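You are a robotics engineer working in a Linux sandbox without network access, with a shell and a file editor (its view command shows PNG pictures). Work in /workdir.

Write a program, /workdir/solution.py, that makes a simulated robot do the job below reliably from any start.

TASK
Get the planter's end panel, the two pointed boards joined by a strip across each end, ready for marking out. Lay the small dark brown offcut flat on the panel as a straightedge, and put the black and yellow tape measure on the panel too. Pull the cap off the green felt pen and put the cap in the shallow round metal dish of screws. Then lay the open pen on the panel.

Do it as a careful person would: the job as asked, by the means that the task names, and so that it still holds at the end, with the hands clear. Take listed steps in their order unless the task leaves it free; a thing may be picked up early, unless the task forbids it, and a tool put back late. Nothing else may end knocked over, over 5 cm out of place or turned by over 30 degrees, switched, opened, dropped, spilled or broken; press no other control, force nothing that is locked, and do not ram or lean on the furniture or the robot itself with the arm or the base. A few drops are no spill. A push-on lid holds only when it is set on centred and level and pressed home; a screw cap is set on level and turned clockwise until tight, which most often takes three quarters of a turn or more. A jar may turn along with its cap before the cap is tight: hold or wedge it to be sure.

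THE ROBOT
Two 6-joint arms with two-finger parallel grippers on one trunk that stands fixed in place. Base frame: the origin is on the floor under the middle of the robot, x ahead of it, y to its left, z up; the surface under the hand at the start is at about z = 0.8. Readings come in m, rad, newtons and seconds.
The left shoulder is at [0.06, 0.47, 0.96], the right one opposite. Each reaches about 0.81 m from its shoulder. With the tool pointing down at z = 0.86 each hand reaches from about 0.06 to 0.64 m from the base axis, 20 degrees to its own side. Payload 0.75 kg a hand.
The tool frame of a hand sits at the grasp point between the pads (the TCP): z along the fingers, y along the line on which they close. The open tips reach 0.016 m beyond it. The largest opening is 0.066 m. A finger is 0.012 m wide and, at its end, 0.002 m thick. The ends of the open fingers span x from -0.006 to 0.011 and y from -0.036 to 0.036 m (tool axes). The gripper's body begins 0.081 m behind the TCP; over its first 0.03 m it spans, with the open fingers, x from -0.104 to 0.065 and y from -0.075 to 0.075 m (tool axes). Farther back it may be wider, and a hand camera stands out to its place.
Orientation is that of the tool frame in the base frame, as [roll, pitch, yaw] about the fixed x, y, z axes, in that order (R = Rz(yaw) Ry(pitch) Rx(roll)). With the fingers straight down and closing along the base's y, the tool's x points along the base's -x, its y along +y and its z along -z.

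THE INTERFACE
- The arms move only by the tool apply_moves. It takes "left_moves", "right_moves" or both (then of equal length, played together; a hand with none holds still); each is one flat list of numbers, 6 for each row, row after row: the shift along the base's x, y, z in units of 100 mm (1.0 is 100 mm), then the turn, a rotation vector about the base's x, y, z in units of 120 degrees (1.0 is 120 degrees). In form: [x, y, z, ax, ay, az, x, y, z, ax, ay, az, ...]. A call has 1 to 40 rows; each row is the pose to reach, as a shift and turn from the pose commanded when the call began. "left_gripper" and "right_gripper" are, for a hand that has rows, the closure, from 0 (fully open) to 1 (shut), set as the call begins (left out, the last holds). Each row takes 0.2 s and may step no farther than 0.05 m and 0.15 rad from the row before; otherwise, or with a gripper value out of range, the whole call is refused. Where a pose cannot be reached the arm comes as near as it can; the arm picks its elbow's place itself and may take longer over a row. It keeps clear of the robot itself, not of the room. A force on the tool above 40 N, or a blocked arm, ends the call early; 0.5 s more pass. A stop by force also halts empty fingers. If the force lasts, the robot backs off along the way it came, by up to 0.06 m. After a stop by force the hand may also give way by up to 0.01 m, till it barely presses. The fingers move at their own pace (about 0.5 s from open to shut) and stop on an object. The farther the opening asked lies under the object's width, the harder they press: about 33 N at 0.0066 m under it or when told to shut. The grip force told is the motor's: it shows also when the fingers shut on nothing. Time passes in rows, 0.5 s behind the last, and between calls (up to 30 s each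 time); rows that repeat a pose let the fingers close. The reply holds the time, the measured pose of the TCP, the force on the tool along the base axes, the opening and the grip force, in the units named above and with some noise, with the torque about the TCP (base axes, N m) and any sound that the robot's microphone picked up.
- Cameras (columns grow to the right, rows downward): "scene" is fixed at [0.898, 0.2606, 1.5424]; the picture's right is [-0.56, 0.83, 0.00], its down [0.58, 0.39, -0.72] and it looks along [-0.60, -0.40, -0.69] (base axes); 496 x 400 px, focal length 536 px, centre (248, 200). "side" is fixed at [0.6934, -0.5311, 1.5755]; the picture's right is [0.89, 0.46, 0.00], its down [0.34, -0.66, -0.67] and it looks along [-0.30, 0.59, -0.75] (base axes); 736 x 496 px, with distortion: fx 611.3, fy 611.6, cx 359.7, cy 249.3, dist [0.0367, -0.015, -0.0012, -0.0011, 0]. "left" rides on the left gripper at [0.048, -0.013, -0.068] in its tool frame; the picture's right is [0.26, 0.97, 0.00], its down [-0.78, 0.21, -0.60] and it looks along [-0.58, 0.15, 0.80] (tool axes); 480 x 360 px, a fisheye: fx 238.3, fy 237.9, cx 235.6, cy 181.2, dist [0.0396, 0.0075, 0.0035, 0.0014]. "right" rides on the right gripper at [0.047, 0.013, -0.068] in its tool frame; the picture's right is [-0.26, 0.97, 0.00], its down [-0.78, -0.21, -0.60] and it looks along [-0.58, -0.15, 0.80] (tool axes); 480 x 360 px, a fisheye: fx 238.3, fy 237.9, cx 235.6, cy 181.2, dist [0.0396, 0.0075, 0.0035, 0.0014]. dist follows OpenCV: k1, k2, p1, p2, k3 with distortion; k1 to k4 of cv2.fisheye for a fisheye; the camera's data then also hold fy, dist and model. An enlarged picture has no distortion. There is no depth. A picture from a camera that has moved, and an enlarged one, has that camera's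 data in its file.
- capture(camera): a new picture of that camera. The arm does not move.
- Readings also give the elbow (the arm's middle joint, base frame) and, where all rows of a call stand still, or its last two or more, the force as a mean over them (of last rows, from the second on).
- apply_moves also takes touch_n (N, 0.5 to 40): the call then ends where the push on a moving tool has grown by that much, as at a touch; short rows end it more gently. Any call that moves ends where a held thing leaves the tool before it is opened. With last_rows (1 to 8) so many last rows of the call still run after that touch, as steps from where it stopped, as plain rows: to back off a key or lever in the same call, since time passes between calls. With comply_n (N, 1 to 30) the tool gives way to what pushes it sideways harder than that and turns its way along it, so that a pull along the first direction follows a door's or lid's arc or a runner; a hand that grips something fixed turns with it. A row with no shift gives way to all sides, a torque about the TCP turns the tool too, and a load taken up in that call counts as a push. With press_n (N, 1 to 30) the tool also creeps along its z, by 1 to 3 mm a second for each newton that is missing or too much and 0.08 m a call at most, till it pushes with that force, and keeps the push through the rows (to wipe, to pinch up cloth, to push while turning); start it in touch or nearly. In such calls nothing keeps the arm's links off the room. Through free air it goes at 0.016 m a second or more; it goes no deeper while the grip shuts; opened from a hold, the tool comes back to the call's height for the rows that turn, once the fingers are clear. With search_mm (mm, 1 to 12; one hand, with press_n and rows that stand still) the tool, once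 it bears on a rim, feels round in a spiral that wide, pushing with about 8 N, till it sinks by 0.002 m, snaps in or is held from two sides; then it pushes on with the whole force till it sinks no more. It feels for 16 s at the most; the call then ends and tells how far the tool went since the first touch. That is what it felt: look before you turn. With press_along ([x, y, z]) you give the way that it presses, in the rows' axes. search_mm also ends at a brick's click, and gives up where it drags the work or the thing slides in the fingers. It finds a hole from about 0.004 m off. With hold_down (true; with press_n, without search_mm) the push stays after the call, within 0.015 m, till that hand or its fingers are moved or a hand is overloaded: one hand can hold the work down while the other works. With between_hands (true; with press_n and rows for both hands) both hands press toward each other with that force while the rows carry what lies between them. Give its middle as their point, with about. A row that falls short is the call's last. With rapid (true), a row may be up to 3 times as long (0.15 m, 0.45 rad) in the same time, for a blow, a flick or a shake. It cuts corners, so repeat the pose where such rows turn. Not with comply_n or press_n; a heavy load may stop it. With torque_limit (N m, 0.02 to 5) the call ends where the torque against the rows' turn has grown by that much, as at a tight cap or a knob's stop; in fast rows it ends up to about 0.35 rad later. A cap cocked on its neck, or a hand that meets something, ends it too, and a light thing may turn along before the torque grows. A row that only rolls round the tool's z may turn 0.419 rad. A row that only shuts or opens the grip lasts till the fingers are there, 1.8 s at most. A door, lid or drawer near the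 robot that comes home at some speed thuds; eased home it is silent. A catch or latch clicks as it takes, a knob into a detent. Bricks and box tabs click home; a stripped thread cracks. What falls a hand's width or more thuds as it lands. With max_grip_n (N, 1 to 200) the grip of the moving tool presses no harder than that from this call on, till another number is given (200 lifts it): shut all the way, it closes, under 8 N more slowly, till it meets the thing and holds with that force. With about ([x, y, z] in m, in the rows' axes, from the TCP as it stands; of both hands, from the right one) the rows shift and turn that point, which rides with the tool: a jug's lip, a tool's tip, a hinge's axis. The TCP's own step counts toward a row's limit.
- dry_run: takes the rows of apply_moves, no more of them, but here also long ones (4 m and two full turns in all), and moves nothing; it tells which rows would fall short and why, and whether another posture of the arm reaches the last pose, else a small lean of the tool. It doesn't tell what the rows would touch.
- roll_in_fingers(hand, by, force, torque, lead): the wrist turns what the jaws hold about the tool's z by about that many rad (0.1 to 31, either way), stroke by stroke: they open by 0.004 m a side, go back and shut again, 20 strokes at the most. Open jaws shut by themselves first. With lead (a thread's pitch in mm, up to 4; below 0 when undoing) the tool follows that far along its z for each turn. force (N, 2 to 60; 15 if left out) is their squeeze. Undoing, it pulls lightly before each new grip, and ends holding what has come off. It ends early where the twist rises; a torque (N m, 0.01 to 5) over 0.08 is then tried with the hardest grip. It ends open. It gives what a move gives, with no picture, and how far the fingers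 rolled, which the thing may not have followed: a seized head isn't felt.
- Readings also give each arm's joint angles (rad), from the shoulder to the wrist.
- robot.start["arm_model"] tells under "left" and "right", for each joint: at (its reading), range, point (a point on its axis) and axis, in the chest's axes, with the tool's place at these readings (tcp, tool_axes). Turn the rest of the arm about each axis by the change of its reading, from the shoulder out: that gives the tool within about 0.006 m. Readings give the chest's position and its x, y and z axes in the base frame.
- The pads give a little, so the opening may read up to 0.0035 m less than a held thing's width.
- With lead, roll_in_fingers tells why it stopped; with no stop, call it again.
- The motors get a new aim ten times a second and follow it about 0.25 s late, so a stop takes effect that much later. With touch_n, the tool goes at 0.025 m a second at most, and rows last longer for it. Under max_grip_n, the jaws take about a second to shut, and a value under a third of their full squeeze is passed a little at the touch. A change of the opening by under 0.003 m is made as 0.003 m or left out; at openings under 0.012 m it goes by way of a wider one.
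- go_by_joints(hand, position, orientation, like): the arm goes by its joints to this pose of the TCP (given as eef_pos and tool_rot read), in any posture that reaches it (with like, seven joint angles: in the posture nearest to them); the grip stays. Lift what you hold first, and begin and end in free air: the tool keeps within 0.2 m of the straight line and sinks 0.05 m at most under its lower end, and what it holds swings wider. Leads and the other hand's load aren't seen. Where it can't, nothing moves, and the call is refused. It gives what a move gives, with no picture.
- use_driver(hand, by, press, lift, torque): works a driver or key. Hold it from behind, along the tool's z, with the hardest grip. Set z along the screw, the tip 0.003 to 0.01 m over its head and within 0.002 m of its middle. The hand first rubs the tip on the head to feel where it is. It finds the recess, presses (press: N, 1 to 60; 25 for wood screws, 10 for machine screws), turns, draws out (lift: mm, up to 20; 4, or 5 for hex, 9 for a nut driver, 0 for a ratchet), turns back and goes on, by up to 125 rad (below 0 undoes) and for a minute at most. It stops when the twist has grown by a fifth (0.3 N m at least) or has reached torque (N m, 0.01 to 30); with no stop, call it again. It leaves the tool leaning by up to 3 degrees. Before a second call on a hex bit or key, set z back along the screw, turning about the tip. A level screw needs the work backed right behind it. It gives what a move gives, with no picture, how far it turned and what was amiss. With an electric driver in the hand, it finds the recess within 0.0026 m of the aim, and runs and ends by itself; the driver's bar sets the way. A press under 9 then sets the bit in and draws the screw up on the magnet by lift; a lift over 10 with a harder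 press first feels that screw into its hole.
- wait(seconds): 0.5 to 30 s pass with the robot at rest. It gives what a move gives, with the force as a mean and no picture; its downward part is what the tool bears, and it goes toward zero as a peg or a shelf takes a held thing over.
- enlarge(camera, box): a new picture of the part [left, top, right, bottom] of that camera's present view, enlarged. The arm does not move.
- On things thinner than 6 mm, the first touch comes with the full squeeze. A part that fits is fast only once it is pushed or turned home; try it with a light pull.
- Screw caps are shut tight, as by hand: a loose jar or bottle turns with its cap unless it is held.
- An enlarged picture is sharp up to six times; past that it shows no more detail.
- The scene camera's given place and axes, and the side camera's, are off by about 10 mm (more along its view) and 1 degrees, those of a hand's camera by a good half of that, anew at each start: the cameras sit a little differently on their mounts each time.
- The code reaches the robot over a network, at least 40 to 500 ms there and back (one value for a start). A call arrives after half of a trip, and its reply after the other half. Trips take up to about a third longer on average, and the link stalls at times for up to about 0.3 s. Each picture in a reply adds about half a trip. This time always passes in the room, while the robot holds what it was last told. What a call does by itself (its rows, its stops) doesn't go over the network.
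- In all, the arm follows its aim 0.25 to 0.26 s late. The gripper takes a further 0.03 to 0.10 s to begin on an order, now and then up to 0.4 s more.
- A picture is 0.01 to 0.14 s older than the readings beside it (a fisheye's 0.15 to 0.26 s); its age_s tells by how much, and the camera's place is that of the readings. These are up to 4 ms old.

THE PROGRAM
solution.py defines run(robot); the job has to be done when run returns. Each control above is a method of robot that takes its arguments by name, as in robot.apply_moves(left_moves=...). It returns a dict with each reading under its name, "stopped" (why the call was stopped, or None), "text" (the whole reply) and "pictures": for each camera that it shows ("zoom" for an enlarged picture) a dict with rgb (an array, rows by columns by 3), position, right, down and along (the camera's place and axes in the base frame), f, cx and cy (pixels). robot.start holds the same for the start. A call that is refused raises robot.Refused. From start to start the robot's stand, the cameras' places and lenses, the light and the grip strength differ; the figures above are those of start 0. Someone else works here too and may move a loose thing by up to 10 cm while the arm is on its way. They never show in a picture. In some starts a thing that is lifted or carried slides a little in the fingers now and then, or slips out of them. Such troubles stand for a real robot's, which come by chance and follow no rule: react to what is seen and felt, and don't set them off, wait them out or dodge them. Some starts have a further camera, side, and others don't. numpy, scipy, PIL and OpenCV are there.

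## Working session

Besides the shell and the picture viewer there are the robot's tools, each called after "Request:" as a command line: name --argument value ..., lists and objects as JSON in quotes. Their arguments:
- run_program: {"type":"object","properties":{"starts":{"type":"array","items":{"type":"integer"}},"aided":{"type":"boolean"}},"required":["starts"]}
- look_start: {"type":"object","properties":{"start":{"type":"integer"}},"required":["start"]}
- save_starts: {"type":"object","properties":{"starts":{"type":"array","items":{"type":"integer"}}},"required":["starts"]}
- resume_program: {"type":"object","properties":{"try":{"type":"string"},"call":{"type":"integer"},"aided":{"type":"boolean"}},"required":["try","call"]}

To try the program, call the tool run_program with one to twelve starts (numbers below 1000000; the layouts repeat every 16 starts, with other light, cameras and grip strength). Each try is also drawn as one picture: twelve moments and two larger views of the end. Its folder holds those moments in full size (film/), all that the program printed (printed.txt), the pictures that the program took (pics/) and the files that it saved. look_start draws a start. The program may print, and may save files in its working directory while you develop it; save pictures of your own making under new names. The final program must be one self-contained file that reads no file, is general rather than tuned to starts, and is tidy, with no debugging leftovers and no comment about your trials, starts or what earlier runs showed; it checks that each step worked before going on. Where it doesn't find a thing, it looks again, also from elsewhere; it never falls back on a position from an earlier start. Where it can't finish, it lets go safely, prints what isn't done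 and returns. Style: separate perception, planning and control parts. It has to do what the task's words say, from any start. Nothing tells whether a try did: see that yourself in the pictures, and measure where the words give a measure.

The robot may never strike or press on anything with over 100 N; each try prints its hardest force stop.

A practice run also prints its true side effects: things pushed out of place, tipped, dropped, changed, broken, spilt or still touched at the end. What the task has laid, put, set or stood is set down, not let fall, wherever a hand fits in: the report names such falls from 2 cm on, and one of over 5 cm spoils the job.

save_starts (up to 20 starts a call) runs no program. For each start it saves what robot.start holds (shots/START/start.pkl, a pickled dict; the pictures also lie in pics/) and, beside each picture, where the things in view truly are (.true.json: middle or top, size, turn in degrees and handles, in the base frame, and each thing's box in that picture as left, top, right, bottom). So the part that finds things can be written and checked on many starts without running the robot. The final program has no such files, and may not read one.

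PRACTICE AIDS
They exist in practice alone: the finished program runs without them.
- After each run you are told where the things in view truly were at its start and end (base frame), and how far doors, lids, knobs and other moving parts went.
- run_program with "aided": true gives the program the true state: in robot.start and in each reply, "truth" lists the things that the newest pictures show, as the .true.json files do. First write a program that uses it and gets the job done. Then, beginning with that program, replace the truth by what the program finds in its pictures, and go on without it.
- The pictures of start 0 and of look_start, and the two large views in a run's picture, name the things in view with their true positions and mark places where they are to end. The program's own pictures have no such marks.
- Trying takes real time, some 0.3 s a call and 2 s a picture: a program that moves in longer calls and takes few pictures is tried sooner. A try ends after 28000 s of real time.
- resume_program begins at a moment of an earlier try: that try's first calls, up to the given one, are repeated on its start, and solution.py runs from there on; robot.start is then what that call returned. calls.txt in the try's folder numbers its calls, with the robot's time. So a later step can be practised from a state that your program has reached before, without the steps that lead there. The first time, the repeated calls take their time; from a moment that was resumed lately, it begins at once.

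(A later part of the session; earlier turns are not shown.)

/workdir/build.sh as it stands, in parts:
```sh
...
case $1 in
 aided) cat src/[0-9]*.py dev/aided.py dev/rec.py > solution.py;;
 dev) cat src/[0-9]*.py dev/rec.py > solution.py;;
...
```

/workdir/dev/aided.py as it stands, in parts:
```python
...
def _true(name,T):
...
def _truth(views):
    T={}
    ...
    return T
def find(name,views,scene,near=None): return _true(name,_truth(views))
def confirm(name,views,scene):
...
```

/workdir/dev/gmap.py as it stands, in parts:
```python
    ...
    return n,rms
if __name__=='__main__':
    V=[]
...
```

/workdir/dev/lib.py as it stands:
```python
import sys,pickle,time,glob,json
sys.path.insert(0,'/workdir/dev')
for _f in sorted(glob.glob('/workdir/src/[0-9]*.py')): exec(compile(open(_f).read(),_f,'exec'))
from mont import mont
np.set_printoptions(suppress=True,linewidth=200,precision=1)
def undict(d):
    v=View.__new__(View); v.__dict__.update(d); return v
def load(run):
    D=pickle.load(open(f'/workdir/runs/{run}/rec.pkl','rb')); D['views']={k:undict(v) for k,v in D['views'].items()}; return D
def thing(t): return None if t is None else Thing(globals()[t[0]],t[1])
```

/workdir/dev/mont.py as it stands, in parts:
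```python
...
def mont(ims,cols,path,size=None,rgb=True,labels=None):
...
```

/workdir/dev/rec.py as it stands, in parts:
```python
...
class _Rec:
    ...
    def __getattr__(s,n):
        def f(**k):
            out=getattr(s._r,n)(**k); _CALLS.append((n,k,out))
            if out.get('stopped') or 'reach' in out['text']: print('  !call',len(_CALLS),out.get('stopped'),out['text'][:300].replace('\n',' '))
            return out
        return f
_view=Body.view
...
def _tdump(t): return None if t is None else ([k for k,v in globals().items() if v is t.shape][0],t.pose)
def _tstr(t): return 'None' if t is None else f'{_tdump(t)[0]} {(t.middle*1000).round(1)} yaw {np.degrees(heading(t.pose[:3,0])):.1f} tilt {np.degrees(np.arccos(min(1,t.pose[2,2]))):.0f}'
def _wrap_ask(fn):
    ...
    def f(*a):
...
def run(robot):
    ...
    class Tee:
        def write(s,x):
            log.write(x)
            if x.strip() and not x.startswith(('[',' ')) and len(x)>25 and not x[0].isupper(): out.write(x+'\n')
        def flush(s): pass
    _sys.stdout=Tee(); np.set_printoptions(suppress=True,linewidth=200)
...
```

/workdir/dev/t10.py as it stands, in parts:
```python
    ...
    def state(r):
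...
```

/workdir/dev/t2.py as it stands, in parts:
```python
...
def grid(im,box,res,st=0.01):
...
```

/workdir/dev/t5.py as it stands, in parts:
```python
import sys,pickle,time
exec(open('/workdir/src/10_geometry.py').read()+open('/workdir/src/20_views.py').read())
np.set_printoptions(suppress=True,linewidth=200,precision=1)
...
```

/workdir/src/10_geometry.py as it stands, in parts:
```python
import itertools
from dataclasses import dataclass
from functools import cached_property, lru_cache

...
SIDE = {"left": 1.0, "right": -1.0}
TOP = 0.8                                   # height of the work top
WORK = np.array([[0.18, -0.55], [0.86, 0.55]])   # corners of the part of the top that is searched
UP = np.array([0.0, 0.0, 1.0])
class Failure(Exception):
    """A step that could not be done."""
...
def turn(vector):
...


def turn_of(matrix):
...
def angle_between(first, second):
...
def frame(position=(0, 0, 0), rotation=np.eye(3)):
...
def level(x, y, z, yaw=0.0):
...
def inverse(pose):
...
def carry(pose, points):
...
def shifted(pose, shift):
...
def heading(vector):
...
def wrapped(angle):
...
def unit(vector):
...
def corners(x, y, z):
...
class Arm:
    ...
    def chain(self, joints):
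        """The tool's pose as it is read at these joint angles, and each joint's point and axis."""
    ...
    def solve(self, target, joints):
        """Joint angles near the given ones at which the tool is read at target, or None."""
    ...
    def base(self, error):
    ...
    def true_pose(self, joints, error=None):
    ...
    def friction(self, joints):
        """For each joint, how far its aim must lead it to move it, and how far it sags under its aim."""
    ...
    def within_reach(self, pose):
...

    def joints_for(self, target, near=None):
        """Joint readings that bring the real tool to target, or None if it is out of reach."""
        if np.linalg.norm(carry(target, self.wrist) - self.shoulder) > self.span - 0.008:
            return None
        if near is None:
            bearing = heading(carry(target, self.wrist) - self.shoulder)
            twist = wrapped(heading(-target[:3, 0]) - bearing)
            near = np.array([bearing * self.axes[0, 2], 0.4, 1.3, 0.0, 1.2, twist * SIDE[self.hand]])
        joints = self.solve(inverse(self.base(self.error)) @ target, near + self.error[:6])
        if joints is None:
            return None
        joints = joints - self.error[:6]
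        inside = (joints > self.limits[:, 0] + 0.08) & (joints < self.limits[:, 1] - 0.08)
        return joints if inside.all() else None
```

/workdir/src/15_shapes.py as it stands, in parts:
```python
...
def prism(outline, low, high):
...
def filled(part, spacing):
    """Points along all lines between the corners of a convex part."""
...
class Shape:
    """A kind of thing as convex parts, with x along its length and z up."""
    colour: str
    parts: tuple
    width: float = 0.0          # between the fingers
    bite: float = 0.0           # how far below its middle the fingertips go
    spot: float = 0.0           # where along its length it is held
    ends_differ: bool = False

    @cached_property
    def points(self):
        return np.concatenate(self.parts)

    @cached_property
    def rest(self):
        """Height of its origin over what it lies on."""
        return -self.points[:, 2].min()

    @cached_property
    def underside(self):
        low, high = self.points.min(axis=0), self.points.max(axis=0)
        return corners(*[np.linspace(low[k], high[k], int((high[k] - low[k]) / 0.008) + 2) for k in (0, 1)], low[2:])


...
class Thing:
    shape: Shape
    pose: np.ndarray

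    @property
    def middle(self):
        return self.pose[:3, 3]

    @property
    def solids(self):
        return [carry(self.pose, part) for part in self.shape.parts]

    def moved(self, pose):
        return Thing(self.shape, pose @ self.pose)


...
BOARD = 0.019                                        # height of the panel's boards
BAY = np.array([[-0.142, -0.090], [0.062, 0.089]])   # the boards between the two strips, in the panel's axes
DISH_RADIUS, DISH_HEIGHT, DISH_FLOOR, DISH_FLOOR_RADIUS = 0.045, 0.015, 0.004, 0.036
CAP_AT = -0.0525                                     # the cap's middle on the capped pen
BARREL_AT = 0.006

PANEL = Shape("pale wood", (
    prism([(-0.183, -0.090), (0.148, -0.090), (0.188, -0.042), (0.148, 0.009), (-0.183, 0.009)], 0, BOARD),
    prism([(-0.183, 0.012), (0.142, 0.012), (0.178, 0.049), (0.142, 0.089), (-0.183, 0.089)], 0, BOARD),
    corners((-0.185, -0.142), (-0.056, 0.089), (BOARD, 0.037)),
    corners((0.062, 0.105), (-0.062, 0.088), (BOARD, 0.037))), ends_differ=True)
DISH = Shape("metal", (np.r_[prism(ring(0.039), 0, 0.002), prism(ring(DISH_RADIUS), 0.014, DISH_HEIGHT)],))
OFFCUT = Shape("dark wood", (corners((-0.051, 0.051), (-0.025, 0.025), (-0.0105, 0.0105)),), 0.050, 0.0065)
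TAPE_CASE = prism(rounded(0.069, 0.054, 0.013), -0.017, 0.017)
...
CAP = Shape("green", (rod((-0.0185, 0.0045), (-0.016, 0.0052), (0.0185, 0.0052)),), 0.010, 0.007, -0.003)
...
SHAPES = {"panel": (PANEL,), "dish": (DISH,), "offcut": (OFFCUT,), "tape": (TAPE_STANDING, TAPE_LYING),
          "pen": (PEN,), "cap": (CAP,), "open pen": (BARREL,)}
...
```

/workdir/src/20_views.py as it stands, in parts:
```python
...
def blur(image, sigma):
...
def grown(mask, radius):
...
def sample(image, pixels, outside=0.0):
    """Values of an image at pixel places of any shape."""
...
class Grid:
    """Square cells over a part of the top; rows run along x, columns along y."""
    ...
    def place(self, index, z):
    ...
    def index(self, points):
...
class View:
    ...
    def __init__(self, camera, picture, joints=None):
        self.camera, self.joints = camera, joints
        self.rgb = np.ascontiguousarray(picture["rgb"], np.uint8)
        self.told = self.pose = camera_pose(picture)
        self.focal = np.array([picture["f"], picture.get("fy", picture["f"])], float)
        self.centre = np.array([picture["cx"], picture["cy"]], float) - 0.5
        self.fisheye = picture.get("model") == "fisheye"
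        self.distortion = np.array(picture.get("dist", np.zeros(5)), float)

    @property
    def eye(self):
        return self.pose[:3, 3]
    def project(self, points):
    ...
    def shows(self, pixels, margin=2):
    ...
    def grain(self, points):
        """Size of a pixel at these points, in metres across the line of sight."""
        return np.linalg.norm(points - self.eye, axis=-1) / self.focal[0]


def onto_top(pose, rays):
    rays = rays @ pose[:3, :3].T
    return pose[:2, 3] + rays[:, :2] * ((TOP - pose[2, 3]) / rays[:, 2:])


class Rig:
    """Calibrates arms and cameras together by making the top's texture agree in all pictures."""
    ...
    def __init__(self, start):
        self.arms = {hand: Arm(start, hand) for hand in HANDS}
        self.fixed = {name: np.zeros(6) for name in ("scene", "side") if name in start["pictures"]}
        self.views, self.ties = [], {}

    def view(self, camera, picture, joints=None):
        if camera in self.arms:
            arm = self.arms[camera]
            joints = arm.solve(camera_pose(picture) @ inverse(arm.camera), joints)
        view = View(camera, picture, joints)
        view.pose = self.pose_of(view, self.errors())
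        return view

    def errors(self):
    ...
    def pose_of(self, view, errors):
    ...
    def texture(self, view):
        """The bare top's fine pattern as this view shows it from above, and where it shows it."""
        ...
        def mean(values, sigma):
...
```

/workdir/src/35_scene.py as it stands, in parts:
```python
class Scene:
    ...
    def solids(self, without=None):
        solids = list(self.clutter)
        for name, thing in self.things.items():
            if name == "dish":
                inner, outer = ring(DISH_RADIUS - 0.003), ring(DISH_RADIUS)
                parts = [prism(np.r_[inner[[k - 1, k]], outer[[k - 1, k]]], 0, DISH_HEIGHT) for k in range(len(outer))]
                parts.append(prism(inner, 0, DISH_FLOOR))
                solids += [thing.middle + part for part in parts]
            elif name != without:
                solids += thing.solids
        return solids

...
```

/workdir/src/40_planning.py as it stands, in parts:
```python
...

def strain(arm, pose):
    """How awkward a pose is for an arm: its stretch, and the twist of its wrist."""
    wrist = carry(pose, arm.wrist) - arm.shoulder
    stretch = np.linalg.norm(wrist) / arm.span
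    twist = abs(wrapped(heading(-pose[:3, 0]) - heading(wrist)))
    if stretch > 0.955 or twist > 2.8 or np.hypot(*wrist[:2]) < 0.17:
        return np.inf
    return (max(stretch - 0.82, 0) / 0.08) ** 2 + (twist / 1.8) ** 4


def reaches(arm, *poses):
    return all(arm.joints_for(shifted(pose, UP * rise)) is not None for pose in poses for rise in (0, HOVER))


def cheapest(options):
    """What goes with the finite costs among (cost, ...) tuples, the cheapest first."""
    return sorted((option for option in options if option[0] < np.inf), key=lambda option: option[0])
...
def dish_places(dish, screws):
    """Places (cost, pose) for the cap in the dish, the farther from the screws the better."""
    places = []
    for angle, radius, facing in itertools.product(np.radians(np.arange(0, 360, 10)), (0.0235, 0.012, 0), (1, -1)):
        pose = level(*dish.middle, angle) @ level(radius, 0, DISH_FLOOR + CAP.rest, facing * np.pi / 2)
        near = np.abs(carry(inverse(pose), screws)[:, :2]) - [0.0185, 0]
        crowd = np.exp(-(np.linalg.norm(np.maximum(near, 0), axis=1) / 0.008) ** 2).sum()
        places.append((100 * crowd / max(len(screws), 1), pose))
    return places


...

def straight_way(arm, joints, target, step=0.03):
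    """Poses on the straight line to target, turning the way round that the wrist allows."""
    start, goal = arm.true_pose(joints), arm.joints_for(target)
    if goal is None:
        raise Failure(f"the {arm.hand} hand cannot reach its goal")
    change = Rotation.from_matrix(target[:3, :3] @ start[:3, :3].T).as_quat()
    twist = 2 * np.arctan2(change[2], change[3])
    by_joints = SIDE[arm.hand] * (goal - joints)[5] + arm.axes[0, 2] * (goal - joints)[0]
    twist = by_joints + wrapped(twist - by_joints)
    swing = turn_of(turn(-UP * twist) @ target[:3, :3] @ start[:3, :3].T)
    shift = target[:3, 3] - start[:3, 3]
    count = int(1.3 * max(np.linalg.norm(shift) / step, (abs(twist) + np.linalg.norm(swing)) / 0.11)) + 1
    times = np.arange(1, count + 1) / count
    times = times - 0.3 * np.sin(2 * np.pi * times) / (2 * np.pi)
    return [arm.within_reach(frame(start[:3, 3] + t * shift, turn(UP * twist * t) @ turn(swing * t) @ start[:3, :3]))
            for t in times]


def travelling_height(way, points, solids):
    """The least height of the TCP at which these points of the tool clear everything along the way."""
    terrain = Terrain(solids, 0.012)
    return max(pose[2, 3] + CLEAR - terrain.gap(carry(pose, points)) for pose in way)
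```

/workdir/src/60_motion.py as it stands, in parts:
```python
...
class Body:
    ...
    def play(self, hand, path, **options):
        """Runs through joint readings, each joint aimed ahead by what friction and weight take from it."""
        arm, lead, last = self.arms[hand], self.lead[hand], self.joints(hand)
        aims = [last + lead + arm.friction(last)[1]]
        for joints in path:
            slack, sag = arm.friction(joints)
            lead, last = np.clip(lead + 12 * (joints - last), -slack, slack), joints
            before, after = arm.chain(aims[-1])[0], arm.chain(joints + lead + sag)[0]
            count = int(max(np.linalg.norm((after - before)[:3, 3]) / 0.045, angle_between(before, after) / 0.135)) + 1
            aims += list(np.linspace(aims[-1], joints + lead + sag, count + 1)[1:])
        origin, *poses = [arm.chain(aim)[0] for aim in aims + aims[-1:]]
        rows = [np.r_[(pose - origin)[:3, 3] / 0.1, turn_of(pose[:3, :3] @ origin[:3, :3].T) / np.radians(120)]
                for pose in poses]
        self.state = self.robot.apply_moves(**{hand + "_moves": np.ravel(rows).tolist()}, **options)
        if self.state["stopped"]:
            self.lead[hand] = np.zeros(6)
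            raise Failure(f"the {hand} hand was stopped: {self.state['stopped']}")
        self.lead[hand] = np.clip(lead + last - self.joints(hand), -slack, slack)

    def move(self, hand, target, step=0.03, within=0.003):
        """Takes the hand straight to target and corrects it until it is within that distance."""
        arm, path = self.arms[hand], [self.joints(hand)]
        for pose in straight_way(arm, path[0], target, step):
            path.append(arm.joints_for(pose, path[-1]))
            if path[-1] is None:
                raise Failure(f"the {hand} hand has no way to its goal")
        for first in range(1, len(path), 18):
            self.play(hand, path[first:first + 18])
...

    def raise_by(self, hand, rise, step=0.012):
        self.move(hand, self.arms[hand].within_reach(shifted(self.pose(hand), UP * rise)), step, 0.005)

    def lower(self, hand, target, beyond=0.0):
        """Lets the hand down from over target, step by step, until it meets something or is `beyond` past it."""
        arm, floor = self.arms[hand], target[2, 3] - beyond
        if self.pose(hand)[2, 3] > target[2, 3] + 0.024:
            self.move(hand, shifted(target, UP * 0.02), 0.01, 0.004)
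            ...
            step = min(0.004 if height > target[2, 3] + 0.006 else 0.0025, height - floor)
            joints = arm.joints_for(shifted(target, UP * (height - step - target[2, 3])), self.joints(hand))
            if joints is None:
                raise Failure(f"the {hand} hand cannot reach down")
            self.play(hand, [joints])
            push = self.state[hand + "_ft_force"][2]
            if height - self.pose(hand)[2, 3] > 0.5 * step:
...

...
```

View /tmp/a.png

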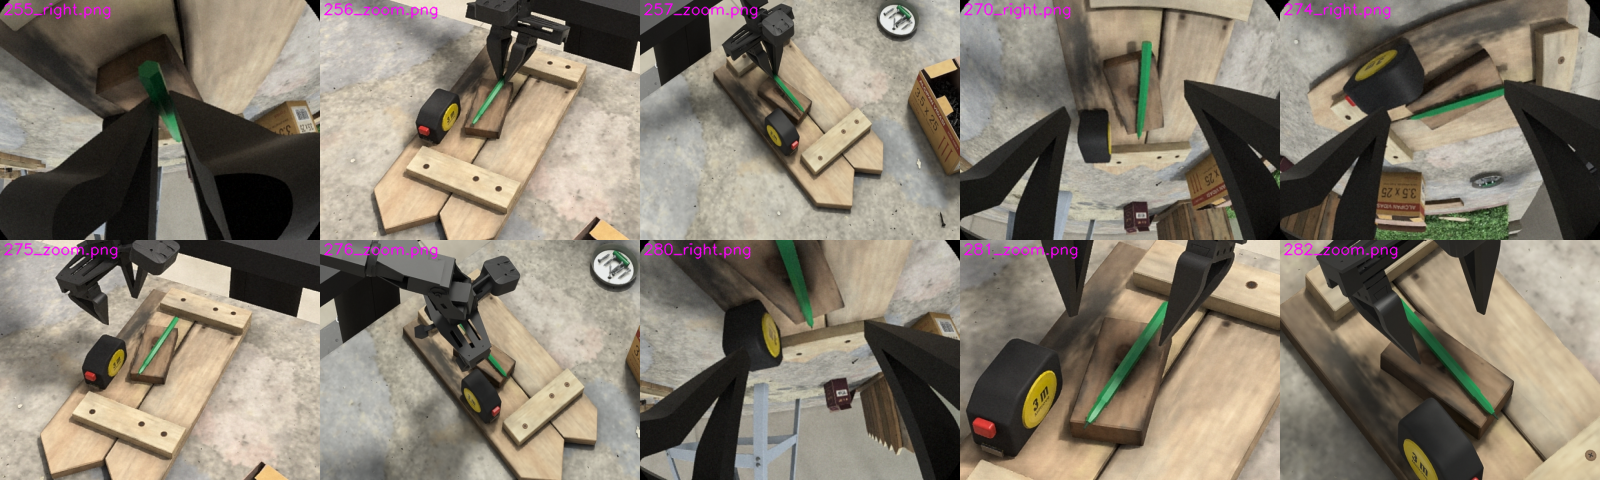

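```bash
cd /workdir; python - <<'E'
p='/workdir/src/10_geometry.py'; s=open(p).read()
a=s.index("    def joints_for")
s=s[:a]+'''    def joints_for(self, target, near=None):
        """Joint readings that bring the real tool to target, or None if it is out of reach."""
        wrist = carry(target, self.wrist) - self.shoulder
        if np.linalg.norm(wrist) > self.span - 0.008:
            return None
        seed = near
        if near is None:
            twist = wrapped(heading(-target[:3, 0]) - heading(wrist))
            seed = np.array([heading(wrist) * self.axes[0, 2], 0.4, 1.3, 0.0, 1.2, twist * SIDE[self.hand]])
        joints = self.solve(inverse(self.base(self.error)) @ target, seed + self.error[:6])
        if joints is None:
            return None
        if near is None and joints[4] < 0:
            joints = joints * [1, 1, 1, 1, -1, 1] + [0, 0, 0, np.pi, 0, np.pi]
        joints = wrapped(joints - self.error[:6])
        inside = (joints > self.limits[:, 0] + 0.08) & (joints < self.limits[:, 1] - 0.08)
        return joints if inside.all() else None


'''
open(p,'w').write(s)
p='/workdir/src/40_planning.py'; s=open(p).read()
a=s.index("def strain"); b=s.index("def reaches")
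s=s[:a]+'''def strain(arm, pose):
    """How awkward a pose is for an arm: its stretch, the twist of its wrist, and a wrist that is nearly straight."""
    x, y, z = carry(pose, arm.wrist) - arm.shoulder
    stretch, bearing = math.hypot(x, y, z) / arm.span, math.atan2(y, x)
    twist = abs(wrapped(heading(-pose[:3, 0]) - bearing))
    if stretch > 0.955 or twist > 2.7 or math.hypot(x, y) < 0.17:
        return np.inf
    slope = math.acos(stretch) - math.atan2(z, math.hypot(x, y))
    out, aside, up = pose[:3, 2] @ turn(UP * bearing)
    bend = 0.6 * abs(aside) - out * math.sin(slope) - up * math.cos(slope)
    if bend < 0.15:
        return np.inf
    return (max(stretch - 0.82, 0) / 0.08) ** 2 + (twist / 1.8) ** 4 + (max(0.4 - bend, 0) / 0.15) ** 2


'''+s[b:]
a=s.index("def straight_way"); b=s.index("def travelling_height")
s=s[:a]+'''def straight_way(arm, joints, target, step):
    """Poses on the straight line to target, turned as an even change of the joints would turn the tool."""
    start, goal = arm.true_pose(joints), arm.joints_for(target)
    if goal is None:
        raise Failure(f"the {arm.hand} hand cannot reach its goal")
    shift = (target - start)[:3, 3]
    swing = max(angle_between(start, target), np.abs(goal - joints).max())
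    count = int(1.3 * max(np.linalg.norm(shift) / step, swing / 0.11)) + 1
    times = np.arange(1, count + 1) / count
    times -= 0.3 * np.sin(2 * np.pi * times) / (2 * np.pi)
    return [arm.within_reach(frame(start[:3, 3] + t * shift, arm.true_pose(joints + t * (goal - joints))[:3, :3]))
            for t in times]


'''+s[b:]
s=s.replace("DISH_FLOOR + CAP.rest, facing","SCREWS_TOP + CAP.rest, facing").replace("(0.0235, 0.012, 0)","(0.0245, 0.012, 0)")
open(p,'w').write(s)
p='/workdir/src/10_geometry.py'; s=open(p).read()
s=s.replace("import itertools\n","import itertools\nimport math\n"); open(p,'w').write(s)
p='/workdir/src/15_shapes.py'; s=open(p).read()
s=s.replace("DISH_RADIUS, DISH_HEIGHT, DISH_FLOOR, DISH_FLOOR_RADIUS = 0.045, 0.015, 0.004, 0.036","DISH_RADIUS, DISH_HEIGHT, DISH_FLOOR, DISH_FLOOR_RADIUS = 0.045, 0.015, 0.004, 0.036\nSCREWS_TOP = 0.0125")
open(p,'w').write(s)
p='/workdir/src/35_scene.py'; s=open(p).read()
s=s.replace("prism(inner, 0, DISH_FLOOR)","prism(inner, 0, SCREWS_TOP)"); open(p,'w').write(s)
p='/workdir/src/60_motion.py'; s=open(p).read()
a=s.index("        aims = [last"); b=s.index("        if self.state[\"stopped\"]")
s=s[:a]+'''        origin, rows = arm.chain(last + lead + arm.friction(last)[1])[0], [np.zeros(6)]
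        for joints in path:
            slack, sag = arm.friction(joints)
            lead, last = np.clip(lead + 12 * (joints - last), -slack, slack), joints
            aim = arm.chain(joints + lead + sag)[0]
            row = np.r_[(aim - origin)[:3, 3], turn_of(aim[:3, :3] @ origin[:3, :3].T)]
            count = int(max(np.linalg.norm((row - rows[-1]).reshape(2, 3), axis=1) / [0.048, 0.145])) + 1
            rows += list(np.linspace(rows[-1], row, count + 1)[1:])
        rows = np.array(rows[1:] + rows[-1:]) / np.repeat([0.1, np.radians(120)], 3)
        try:
            self.state = self.robot.apply_moves(**{hand + "_moves": rows.ravel().tolist()}, **options)
        except self.robot.Refused as refusal:
            raise Failure(f"a move of the {hand} hand was refused: {refusal}") from refusal
'''+s[b:]
a=s.index("    def move("); b=s.index("    def raise_by")
s=s[:a]+'''    def follow(self, hand, poses):
        path = [self.joints(hand)]
        for pose in poses:
            path.append(self.arms[hand].joints_for(pose, path[-1]))
            if path[-1] is None:
                raise Failure(f"the {hand} hand has no way to its goal")
        self.play(hand, path[1:])

    def move(self, hand, target, step=0.03, within=0.003):
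        """Takes the hand straight to target and corrects it until it is within that distance."""
        way = straight_way(self.arms[hand], self.joints(hand), target, step)
        for first in range(0, len(way), 18):
            self.follow(hand, way[first:first + 18])
        for _ in range(4):
            pose = self.pose(hand)
            miss = np.linalg.norm((target - pose)[:3, 3])
            if miss > 0.04:
                raise Failure(f"the {hand} hand fell short of its goal")
            if miss < within and angle_between(pose, target) < 8 * within:
                break
            self.follow(hand, way[-1:])

'''+s[b:]
s=s.replace('''            joints = arm.joints_for(shifted(target, UP * (height - step - target[2, 3])), self.joints(hand))
            if joints is None:
                raise Failure(f"the {hand} hand cannot reach down")
            self.play(hand, [joints])
''','''            self.follow(hand, [shifted(target, UP * (height - step - target[2, 3]))])
''').replace("        arm, floor = self.arms[hand], target[2, 3] - beyond\n","        floor = target[2, 3] - beyond\n")
open(p,'w').write(s)
p='/workdir/dev/rec.py'; s=open(p).read()
s=s.replace("""            if out.get('stopped') or 'reach' in out['text']: print('  !call',len(_CALLS),out.get('stopped'),out['text'][:300].replace('\\n',' '))
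""","""            odd=[l for l in out['text'].split('\\n') if not l.startswith(('time_s','left','right','chest')) and l.strip()]
            if n=='apply_moves' and (out.get('stopped') or odd): print('  !call',len(_CALLS),out.get('stopped'),' | '.join(odd)[:300])
            if len(_CALLS)>1500: raise RuntimeError('too many calls')
""").replace("if x.strip() and not x.startswith(('[',' ')) and len(x)>25 and not x[0].isupper(): out.write(x+'\\n')","if 'trying again' in x or 'ot done' in x: out.write(x[:120]+'\\n')")
open(p,'w').write(s)
E
cd dev; cat > c1.py <<'E'
from lib import *
np.set_printoptions(precision=2)
D=load('009_start2'); print([l for l in D['calls'][167][2]['text'].split('\n') if 'reach' in l]); print([l for l in D['calls'][100][2]['text'].split('\n') if not l.startswith(('time_s','left','right','chest'))])
# table colour per view at fixed bare spots
for run in ('008_start0','009_start3'):
    D=load(run); out={}
    P=corners(np.linspace(.36,.45,12),np.linspace(.17,.21,6),(TOP,))
    for c,v in D['views'].items():
        px=v.project(P); ok=v.shows(px)
        if ok.mean()>0.5: out.setdefault(v.camera,[]).append(np.percentile(sample(v.rgb,px[ok]),70,axis=0).astype(int).tolist())
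    for k,o in out.items(): print(run,k,o[:14])
E
python c1.py
```

```text
["left hand out of reach, approached as far as the arm can: row 11 (row 11: the arm can't take that pose from this posture; short by 0.011 m and 0.07 rad)"]
['3.96 times; it has an f, cx and cy of its own']
008_start0 scene [[236, 224, 199], [224, 212, 189], [53, 51, 49], [108, 106, 100], [165, 156, 139]]
008_start0 side [[211, 198, 178], [130, 121, 107], [211, 198, 177], [210, 198, 176], [212, 199, 179], [156, 146, 130], [214, 201, 181], [125, 117, 102], [167, 158, 140], [203, 190, 169], [155, 145, 129], [213, 199, 179], [145, 138, 129]]
008_start0 left [[151, 143, 130], [147, 138, 125], [199, 188, 171], [211, 199, 180], [166, 157, 142], [143, 135, 123], [203, 193, 176], [205, 195, 178], [187, 176, 159], [142, 134, 122], [151, 144, 130]]
008_start0 right [[231, 223, 201], [224, 215, 192], [231, 222, 201], [229, 220, 198], [226, 217, 195], [43, 39, 34], [150, 143, 127], [121, 116, 102], [229, 220, 198]]
009_start3 scene [[232, 222, 198], [149, 144, 126], [234, 225, 200], [232, 223, 197], [233, 223, 198], [174, 167, 149], [236, 225, 200], [138, 135, 118], [184, 178, 157], [160, 157, 137], [169, 163, 144], [233, 224, 198], [230, 220, 196]]
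009_start3 side [[208, 206, 183], [207, 205, 182], [205, 202, 180], [206, 203, 181], [207, 203, 181], [105, 103, 91], [67, 68, 63], [206, 203, 181]]
009_start3 left [[218, 211, 188], [194, 187, 167], [255, 255, 234], [255, 254, 238], [203, 196, 176], [182, 175, 157], [192, 186, 165], [255, 254, 231], [255, 255, 246], [184, 178, 159]]
009_start3 right [[232, 229, 209], [222, 220, 200], [253, 251, 230], [198, 195, 177], [216, 213, 194], [49, 46, 40], [147, 144, 130], [136, 134, 121], [206, 203, 184]]
```

```bash
cd /workdir/dev; cat > c2.py <<'E'
from lib import *
import re
src=open('aided.py').read(); exec(src[:src.index('def find(')])
np.set_printoptions(precision=2)
def sil(v,solids):
    m=np.zeros(v.rgb.shape[:2],np.uint8)
    for s in solids:
        p=filled(s,0.02) if len(s)<=12 else s
        p=p[((p-v.eye)@v.pose[:3,2])>0.01]
        if len(p)>2: cv2.fillConvexPoly(m,cv2.convexHull(np.round(v.project(p).clip(-3000,3000)).astype(np.int32)),1)
    return m>0
RUNS=['008_start0']+[f'009_start{s}' for s in (1,2,3,4,6,7,9)]
if __name__=='__main__':
  S={}
  for run in RUNS:
    D=load(run); V=[D['views'][c] for c in D['asks'][0]['views']]; T=_truth(V); th={n:_true(n,T) for n in('panel','dish','offcut','tape','pen')}
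    for v in V:
        im=np.log(v.rgb+np.float32(8)); f=np.dstack([im.mean(2),im[...,0]-im[...,2],im[...,1]-(im[...,0]+im[...,2])/2])
        rob=grown(sil(v,v.robot['left']+v.robot['right']),6)
        M={n:sil(v,t.solids) for n,t in th.items()}
        o=th['panel'].middle-[.52,-.07,.8]
        tab=sil(v,[corners((.3,.6),(-.45,.36),(TOP,))+o])&~rob&~grown(sum(M.values())>0,8)
        if tab.sum()<500: continue
        ref=np.median(f[tab],0); ref[0]=np.percentile(f[tab][:,0],70)
        M={n:~grown(~m,2 if n!='pen' else 1)&~rob for n,m in M.items()}; M['top']=tab
        for n,m in M.items():
            if m.sum()>30: x=f[m]-ref; S.setdefault(n,[]).append(x[np.random.randint(0,len(x),600)])
        if v.camera=='left': S.setdefault('ref'+run,[]).append(ref)
  for n,x in S.items():
    if n.startswith('ref'): print(n,np.array(x)[:,0],np.array(x)[:,1])
  ims=[]
  for n in ('top','panel','offcut','tape','pen','dish'):
    x=np.concatenate(S[n]); print(n,[np.percentile(x[:,k],[2,15,50,85,98]) for k in range(3)])
    for k,r in((0,(-3,0.7)),(2,(-.3,.9))):
        H=np.histogram2d(x[:,k],x[:,1],(150,150),(r,(-.6,1.2)))[0]; ims.append(np.kron((np.log1p(H)/np.log1p(H.max())*255)[::-1],np.ones((2,2))))
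  mont(ims[::2]+ims[1::2],6,'/tmp/a.png',labels=['top','panel','offcut','tape','pen','dish']*2)
E
python c2.py
```

```text
ref008_start0 [5.29 5.22 5.31 5.28 5.36 5.31] [0.09 0.14 0.13 0.14 0.14 0.11]
ref009_start1 [5.21 5.16 5.24 5.18 5.35 5.27] [0.2  0.21 0.21 0.22 0.21 0.18]
ref009_start2 [5.52 5.42 5.48 5.41 5.51 5.41] [ 0.    0.01  0.    0.01  0.01 -0.01]
ref009_start3 [5.57 5.46 5.57 5.53 5.56 5.53] [0.02 0.13 0.07 0.13 0.08 0.09]
ref009_start4 [5.28 5.13 5.32 5.32 5.38 5.4 ] [0.15 0.16 0.15 0.17 0.16 0.12]
ref009_start6 [5.47 5.35 5.46 5.42 5.45 5.55] [0.15 0.19 0.19 0.2  0.2  0.1 ]
ref009_start7 [5.35 5.22 5.28 5.28 5.25 5.27] [0.1  0.11 0.1  0.11 0.11 0.08]
ref009_start9 [5.52 5.41 5.48 5.4  5.38 5.49] [0.06 0.12 0.11 0.12 0.12 0.07]
top [array([-0.55, -0.23, -0.04,  0.03,  0.1 ]), array([-0.08, -0.05,  0.  ,  0.04,  0.1 ]), array([-0.02, -0.01, -0.  ,  0.01,  0.02])]
panel [array([-1.6 , -0.61, -0.05,  0.05,  0.11]), array([-0.02,  0.07,  0.17,  0.26,  0.41]), array([-0.02,  0.  ,  0.02,  0.04,  0.07])]
offcut [array([-1.72, -1.27, -0.44, -0.21, -0.13]), array([0.12, 0.22, 0.28, 0.37, 0.55]), array([-0.04, -0.02, -0.01,  0.  ,  0.02])]
tape [array([-1.84, -1.52, -1.07, -0.62, -0.23]), array([-0.09, -0.05,  0.02,  0.89,  1.49]), array([-0.09, -0.03, -0.  ,  0.35,  0.64])]
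pen [array([-1.53, -1.04, -0.69, -0.38,  0.02]), array([-0.81, -0.61, -0.36, -0.11,  0.01]), array([0.02, 0.21, 0.5 , 0.7 , 0.85])]
dish [array([-1.05, -0.68, -0.32,  0.02,  0.19]), array([-0.13, -0.09, -0.06, -0.  ,  0.06]), array([-0.03, -0.01, -0.  ,  0.01,  0.03])]
```

View /tmp/a.png

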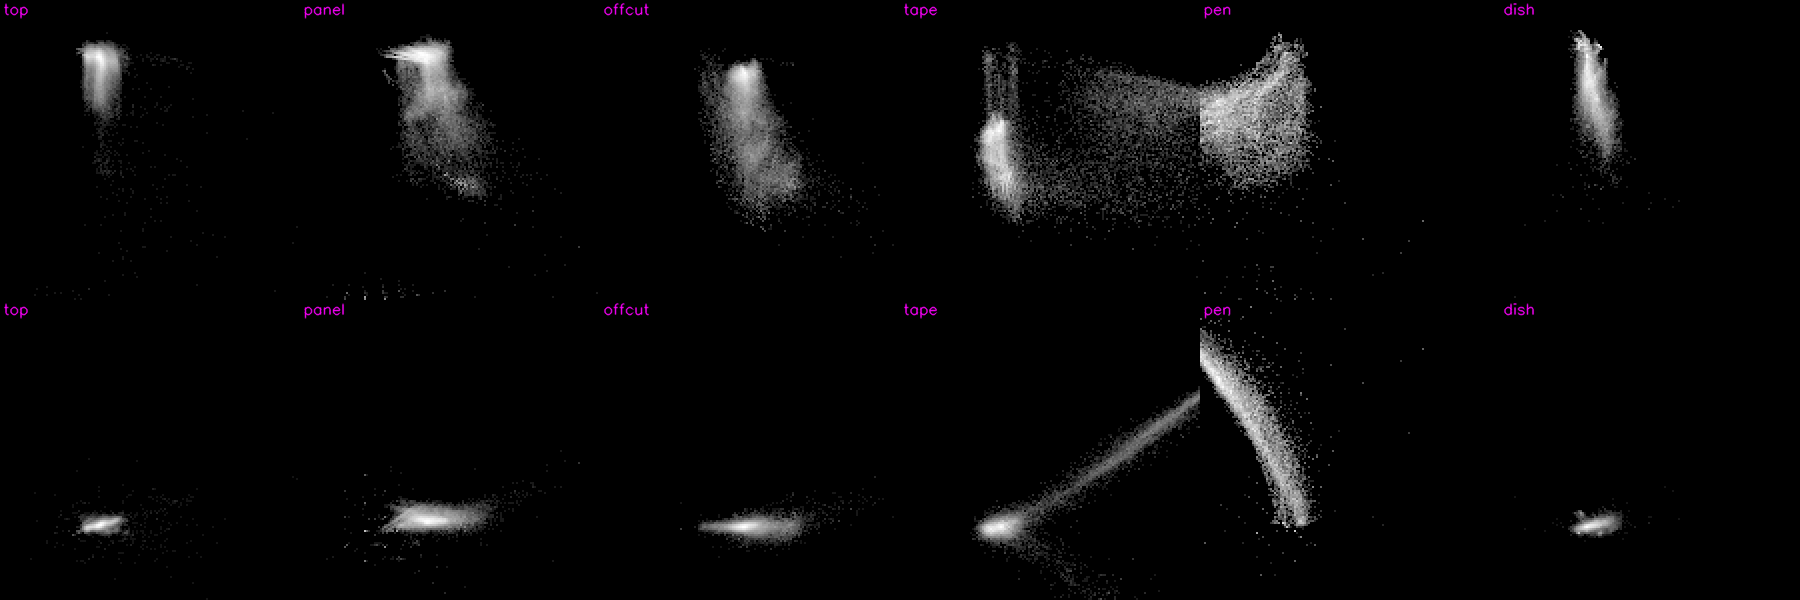

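```bash
cd /workdir; python - <<'E'
p='/workdir/src/20_views.py'; s=open(p).read()
s=s.replace('''        self.distortion = np.array(picture.get("dist", np.zeros(5)), float)
''','''        self.distortion = np.array(picture.get("dist", np.zeros(5)), float)
        self.white = np.zeros(3)            # the bare top's tones in this camera
        self.robot, self.loads = {}, []     # the robot's parts, and what it held, when the picture was taken
''')
s=s.replace('''def onto_top(''','''    def tones(self):
        """Lightness, warmth and greenness of each pixel, against those of the bare top."""
        mix = np.array([[1 / 3, 1 / 3, 1 / 3], [1, 0, -1], [-0.5, 1, -0.5]])
        return (np.log(blur(self.rgb, 0.7) + 8) @ mix.T - self.white).astype(np.float32)

    @cached_property
    def clear(self):
        """The pixels that the robot and its loads leave free."""
        covered = np.zeros(self.rgb.shape[:2], np.uint8)
        solids = [part for hand, parts in self.robot.items() for part in (parts[:2] if hand == self.camera else parts)]
        for solid in solids + self.loads:
            points = filled(solid, 0.03) if len(solid) < 20 else solid
            points = points[(points - self.eye) @ self.pose[:3, 2] > 0.005]
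            points = (points[:, None] + corners(*[(-0.002, 0.002)] * 3)).reshape(-1, 3)
            if len(points):
                cv2.fillConvexPoly(covered, cv2.convexHull(self.project(points).clip(-9999, 9999).astype(np.int32)), 1)
        return np.pad(~grown(covered, 3)[3:-3, 3:-3], 3).astype(np.float32)

    def sees(self, points):
        return (sample(self.clear, self.project(points)) > 0.5) & ((points - self.eye) @ self.pose[:3, 2] > 0.01)


def onto_top(''',1).replace("/ self.focal[0]\n\n\n    def tones","/ self.focal[0]\n\n    def tones")
s=s.replace('''        self.views, self.ties = [], {}
''','''        self.white = {camera: np.zeros(3) for camera in (*self.arms, *self.fixed)}
        self.views, self.ties = [], {}
''').replace('''        view.pose = self.pose_of(view, self.errors())
        return view''','''        view.pose, view.white = self.pose_of(view, self.errors()), self.white[camera]
        return view''')
s=s.rstrip()+'''

    def balance(self):
        """Notes how the bare top looks in each camera."""
        for camera, white in self.white.items():
            tones = [sample(view.tones(), view.project(self.GRID.points(TOP)[self.texture(view)[1]]))
                     for view in self.views if view.camera == camera and self.texture(view)[1].any()]
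            if tones:
                white += np.median(np.concatenate(tones), axis=0)


'''
open(p,'w').write(s)
E
cat > src/30_finding.py <<'E'
# ======================================================================================
# Perception: finding things
# ======================================================================================

def ramp(values, low, high):
    return np.clip((values - low) / (high - low), 0, 1)


@lru_cache(maxsize=40)
def likeness(view, colour):
    """How much each pixel looks like a material, from 0 to 1."""
    light, warm, green = np.moveaxis(view.tones(), -1, 0)
    if colour == "green":
        return ramp(green - 0.5 * warm, 0.05, 0.4)
    if colour == "black":
        return np.maximum(ramp(light, -0.4, -0.9) * ramp(warm, 0.22, 0.1), ramp(np.minimum(green, warm / 2), 0.12, 0.25))
    if colour == "pale wood":
        return ramp(warm, 0.04, 0.14)
    if colour == "dark wood":
        return ramp(warm, 0.08, 0.2) * ramp(light, -0.05, -0.3) * ramp(blur(green - 0.1 * warm, 1.2), 0.0, -0.025)
    busy = np.abs(light - blur(light, 3))
    return ramp(blur(busy, 1.5), 0.025, 0.08) * ramp(blur(np.abs(warm + 0.05) + np.abs(green), 1.5), 0.2, 0.1)


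@lru_cache(maxsize=40)
def contrasts(view):
    return view.tones() / np.float32([0.12, 0.06, 0.03])


def from_above(views, colour, grid, z):
    """The likeness to a material at height z, as the mean over the views."""
    points = grid.points(z)
    total, weights = np.zeros(grid.shape), np.zeros(grid.shape)
    for view in views:
        steep = (view.eye[2] - z) / np.linalg.norm(points - view.eye, axis=-1)
        weight = view.sees(points) * ramp(steep, 0.35, 0.9) ** 2 / (1 + view.grain(points) / 0.001)
        total += weight * sample(likeness(view, colour), view.project(points))
        weights += weight
    return (total / (weights + 0.01)).astype(np.float32)


def guesses(shape, views, grid, base, count):
    """Poses of a shape lying at height base where its colour fills it best and stops at its outline."""
    slice_at = DISH_HEIGHT if shape is DISH else BOARD if shape is PANEL else shape.rest
    seen = from_above(views, shape.colour, grid, base + slice_at)
    reach = np.linalg.norm(shape.points[:, :2], axis=1).max()
    half, rim = int(reach / grid.cell) + 8, 3 if shape.colour == "green" else 6
    steps = 1 if shape is DISH else int(np.clip(reach / 0.002, 18, 45))
    yaws = np.arange(steps * (2 if shape is PANEL else 1)) * np.pi / steps
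    scores = []
    for yaw in yaws:
        inside = np.zeros((2 * half + 1,) * 2, np.uint8)
        for solid in Thing(shape, level(0, 0, 0, yaw)).solids:
            cv2.fillConvexPoly(inside, cv2.convexHull(np.round(solid[:, 1::-1] / grid.cell + half).astype(np.int32)), 1)
        round_it = grown(inside, rim) & (inside == 0)
        kernel = (inside / inside.sum() - round_it / round_it.sum()).astype(np.float32)
        scores.append(cv2.filter2D(seen, -1, kernel, borderType=cv2.BORDER_CONSTANT))
    best, yaw = np.max(scores, axis=0), yaws[np.argmax(scores, axis=0)]
    cells = np.argwhere((best == ndimage.maximum_filter(best, 11)) & (best > max(0.08, 0.4 * best.max())))
    cells = cells[np.argsort(-best[tuple(cells.T)])[:count]]
    return [Thing(shape, level(*grid.place(cell, base + shape.rest), yaw[tuple(cell)])) for cell in cells]


def edges_of(thing, eye):
    """Points on a thing's outline and upper edges as seen from eye, and the way out across the edge at each."""
    points, normals = [], []
    spacing = 0.008 if thing.shape is PANEL else 0.0025
    for part, solid in zip(thing.shape.parts, thing.solids):
        sight = unit(solid.mean(axis=0) - eye)
        flat = (solid - eye) @ np.linalg.svd(sight[None])[2][1:].T / ((solid - eye) @ sight)[:, None]
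        groups = [np.arange(len(part))]
        if thing.shape.sharp:
            groups.append(np.flatnonzero(part[:, 2] == part[:, 2].max()))
        for group in groups:
            loop = solid[group[cv2.convexHull(flat[group].astype(np.float32), returnPoints=False)[:, 0]]]
            sides = np.roll(loop, -1, axis=0) - loop
            across = np.cross(unit(loop - eye), sides)
            lengths = np.linalg.norm(across, axis=1) + 1e-9
            across *= np.sign((across * (loop - loop.mean(axis=0))).sum()) / lengths[:, None]
            ends = np.cumsum(lengths)
            along = np.arange(spacing / 2, ends[-1], spacing)
            side = np.searchsorted(ends, along)
            points.append(loop[side] + sides[side] * (1 - (ends[side] - along) / lengths[side])[:, None])
            normals.append(across[side])
    return np.concatenate(points), np.concatenate(normals)


def measure(thing, view, reach):
    """For the edge points that a view shows: their places and normals, how far out the picture has the edge,
    how clearly it has it, and the uncertainty of that distance."""
    points, normals = edges_of(thing, view.eye)
    share = view.sees(points)
    points, normals, grain = points[share], normals[share], view.grain(points[share])
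    if len(points) < 8:
        return None
    ticks = np.maximum(reach / 8, 0.6 * grain)[:, None] * np.arange(-15, 16)
    pixels = view.project(points[:, None] + ticks[..., None] * normals[:, None])
    values = sample(contrasts(view) if thing.shape.sharp else likeness(view, thing.shape.colour), pixels)
    step = (values[:, :-4] + values[:, 1:-3] - values[:, 3:-1] - values[:, 4:]) / 2
    step = np.linalg.norm(step, axis=-1) if thing.shape.sharp else 5 * np.maximum(step, 0)
    step *= ndimage.minimum_filter1d(sample(view.clear, pixels), 5)[:, 2:-2]
    peak = (step[:, 1:-1] >= step[:, :-2]) & (step[:, 1:-1] > step[:, 2:])
    ticks, strength = ticks[:, 3:-3], (step / (step + 1))[:, 1:-1] * peak
    rows, best = np.arange(len(points)), (strength ** 2 * np.exp(-0.5 * (np.arange(-12, 13) / 8) ** 2)).argmax(axis=1)
    before, top, after = (step[rows, best + k] for k in range(3))
    fine = np.clip(0.5 * (after - before) / (2 * top - before - after + 1e-6), -0.5, 0.5)
    offsets = ticks[rows, best] + fine * (ticks[:, 1] - ticks[:, 0])
    return points, normals, offsets, strength[rows, best], np.hypot(0.0006, 0.8 * grain)


def best_views(thing, views, count=6):
    def worth(view):
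        points = edges_of(thing, view.eye)[0]
        return (view.sees(points) * unit(view.eye - points)[:, 2] / (0.0005 + view.grain(points))).mean()

    return sorted(views, key=worth, reverse=True)[:count]


RESTING = np.array([0.02, 0.02, 1e-5, 1e-5, 1e-5, 0.3])     # how far a fit may shift and turn a thing, in its own axes
LOOSE = np.array([0.02, 0.02, 0.005, 0.1, 0.1, 0.3])


def fit(thing, views, freedom, reach=0.008):
    """Moves a thing until its edges lie on those in the pictures."""
    first = thing.pose
    for reach in np.geomspace(reach, 0.002, 7):
        found = [edges for edges in (measure(thing, view, reach) for view in views) if edges]
        if not found:
            break
        points, normals, offsets, strength, doubt = (np.concatenate(column) for column in zip(*found))
        slopes = np.c_[normals @ thing.pose[:3, :3], np.cross(points - thing.middle, normals) @ thing.pose[:3, :3]]
        slopes *= freedom
        gone = inverse(first) @ thing.pose
        gone, change = np.r_[gone[:3, 3], turn_of(gone)] / freedom, np.zeros(6)
        for scale in (1.0, 0.5, 0.25, 0.25):
            spread = doubt ** 2 + (scale * reach) ** 2
            weights = 0.1 * ramp(strength, 0.35, 0.7) * spread / (spread + (offsets - slopes @ change) ** 2) ** 2
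            change = np.linalg.solve(slopes.T * weights @ slopes + np.eye(6), slopes.T * weights @ offsets - gone)
        change *= freedom
        thing = Thing(thing.shape, thing.pose @ frame(change[:3], turn(change[3:])))
    return thing


def support(thing, views):
    """How well the pictures bear a thing out, from 0 to 1, and how many views' worth of its edges they show."""
    scores = []
    for view in views:
        edges = measure(thing, view, 0.002)
        if edges:
            points, _, offsets, strength, doubt = edges
            inner = points + 0.3 * (points.mean(axis=0) - points) * (thing.shape.colour != "green")
            if thing.shape.colour == "green":
                inner = thing.middle + np.outer((points - thing.middle) @ thing.pose[:3, 0], thing.pose[:3, 0])
            colour = sample(likeness(view, thing.shape.colour), view.project(inner[view.sees(inner)])).mean() if view.sees(inner).any() else 0
            scores.append(((ramp(strength, 0.4, 0.6) * np.exp(-0.5 * (offsets / (1.5 * doubt)) ** 2)).mean(), colour,
                           len(points) / len(edges_of(thing, view.eye)[0])))
    return np.array(scores).reshape(-1, 3)


E
python - <<'E'
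p='/workdir/src/15_shapes.py'; s=open(p).read()
s=s.replace('''    @cached_property
    def points(self):''','''    @property
    def sharp(self):
        """Whether it is known by its edges rather than by the border of its colour."""
        return self.colour not in ("black", "green")

    @cached_property
    def points(self):''',1)
open(p,'w').write(s)
E
cd dev; cat >> lib.py <<'E'
_s=open('/workdir/dev/aided.py').read(); exec(_s[:_s.index('def find(')])
def tstr(t): return 'None' if t is None else f'{[k for k,v in globals().items() if v is t.shape][0]} {(t.middle*1000).round(1)} {np.degrees(heading(t.pose[:3,0])):.1f}'+(f' tilt {np.degrees(np.arccos(min(1,t.pose[2,2]))):.0f}' if t.pose[2,2]<0.9995 else '')
def loadw(run):
    D=load(run); V=[D['views'][c] for c in D['asks'][0]['views']]
    for v in D['views'].values(): v.__dict__.pop('clear',None)
    if not hasattr(V[0],'white'):
        rig=Rig.__new__(Rig); rig.views=V; rig.white={v.camera:np.zeros(3) for v in V}
        for v in D['views'].values(): v.white=rig.white[v.camera]
        rig.balance()
    return D
def draw(t,v,size=None,pad=40):
    im=v.rgb.copy(); im[v.clear<.5]=im[v.clear<.5]*0.6+np.array([0,0,90]); px=v.project(edges_of(t,v.eye)[0]); lo=np.clip(px.min(0)-pad,0,[400,300]).astype(int); hi=np.maximum(px.max(0)+pad,lo+30).astype(int)
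    im=im[lo[1]:hi[1],lo[0]:hi[0]]; k=min(320/im.shape[1],240/im.shape[0]); im=cv2.resize(im,None,fx=k,fy=k)
    for p in (px-lo+.5)*k-.5: cv2.circle(im,tuple(np.round(p).astype(int)),0,(255,0,255),-1)
    return im
RUNS=['008_start0']+[f'009_start{s}' for s in (1,2,3,4,6,7,9)]
E
cat > c3.py <<'E'
from lib import *
np.set_printoptions(precision=2)
G=Grid(WORK[0],WORK[1],0.002); ims=[]
for run in sys.argv[1:]:
    D=loadw(run); V=[D['views'][c] for c in D['asks'][0]['views']]; T=_truth(V)
    for n in ('panel','dish','offcut','tape','pen'):
        sh=SHAPES[n][0]; t0=time.time(); gs=guesses(sh,V,G,TOP,4); t1=time.time(); tr=_true(n,T); out=[]
        if run==sys.argv[1] or run==sys.argv[-1]: ims.append(from_above(V,sh.colour,G,TOP+0.012)[::-1,::-1]*255)
        for g in gs:
            W=best_views(g,V); f=fit(g,W,RESTING); s=support(f,W)
            out.append(f'{((f.middle-tr.middle)[:2]*1000).round(0)} {np.degrees(heading(f.pose[:3,0])):.0f} s{s[:,:2].mean(0) if len(s) else 0}')
        print(run[-6:],n,f'{t1-t0:.1f} {time.time()-t1:.1f}',' | '.join(out))
mont(ims,5,'/tmp/a.png',size=(385,238))
E
python c3.py 008_start0 009_start3 009_start9
```

```text
Traceback (most recent call last):
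  File "/workdir/dev/c3.py", line 5, in <module>
    D=loadw(run); V=[D['views'][c] for c in D['asks'][0]['views']]; T=_truth(V)
                                                                      ^^^^^^
NameError: name '_truth' is not defined
```

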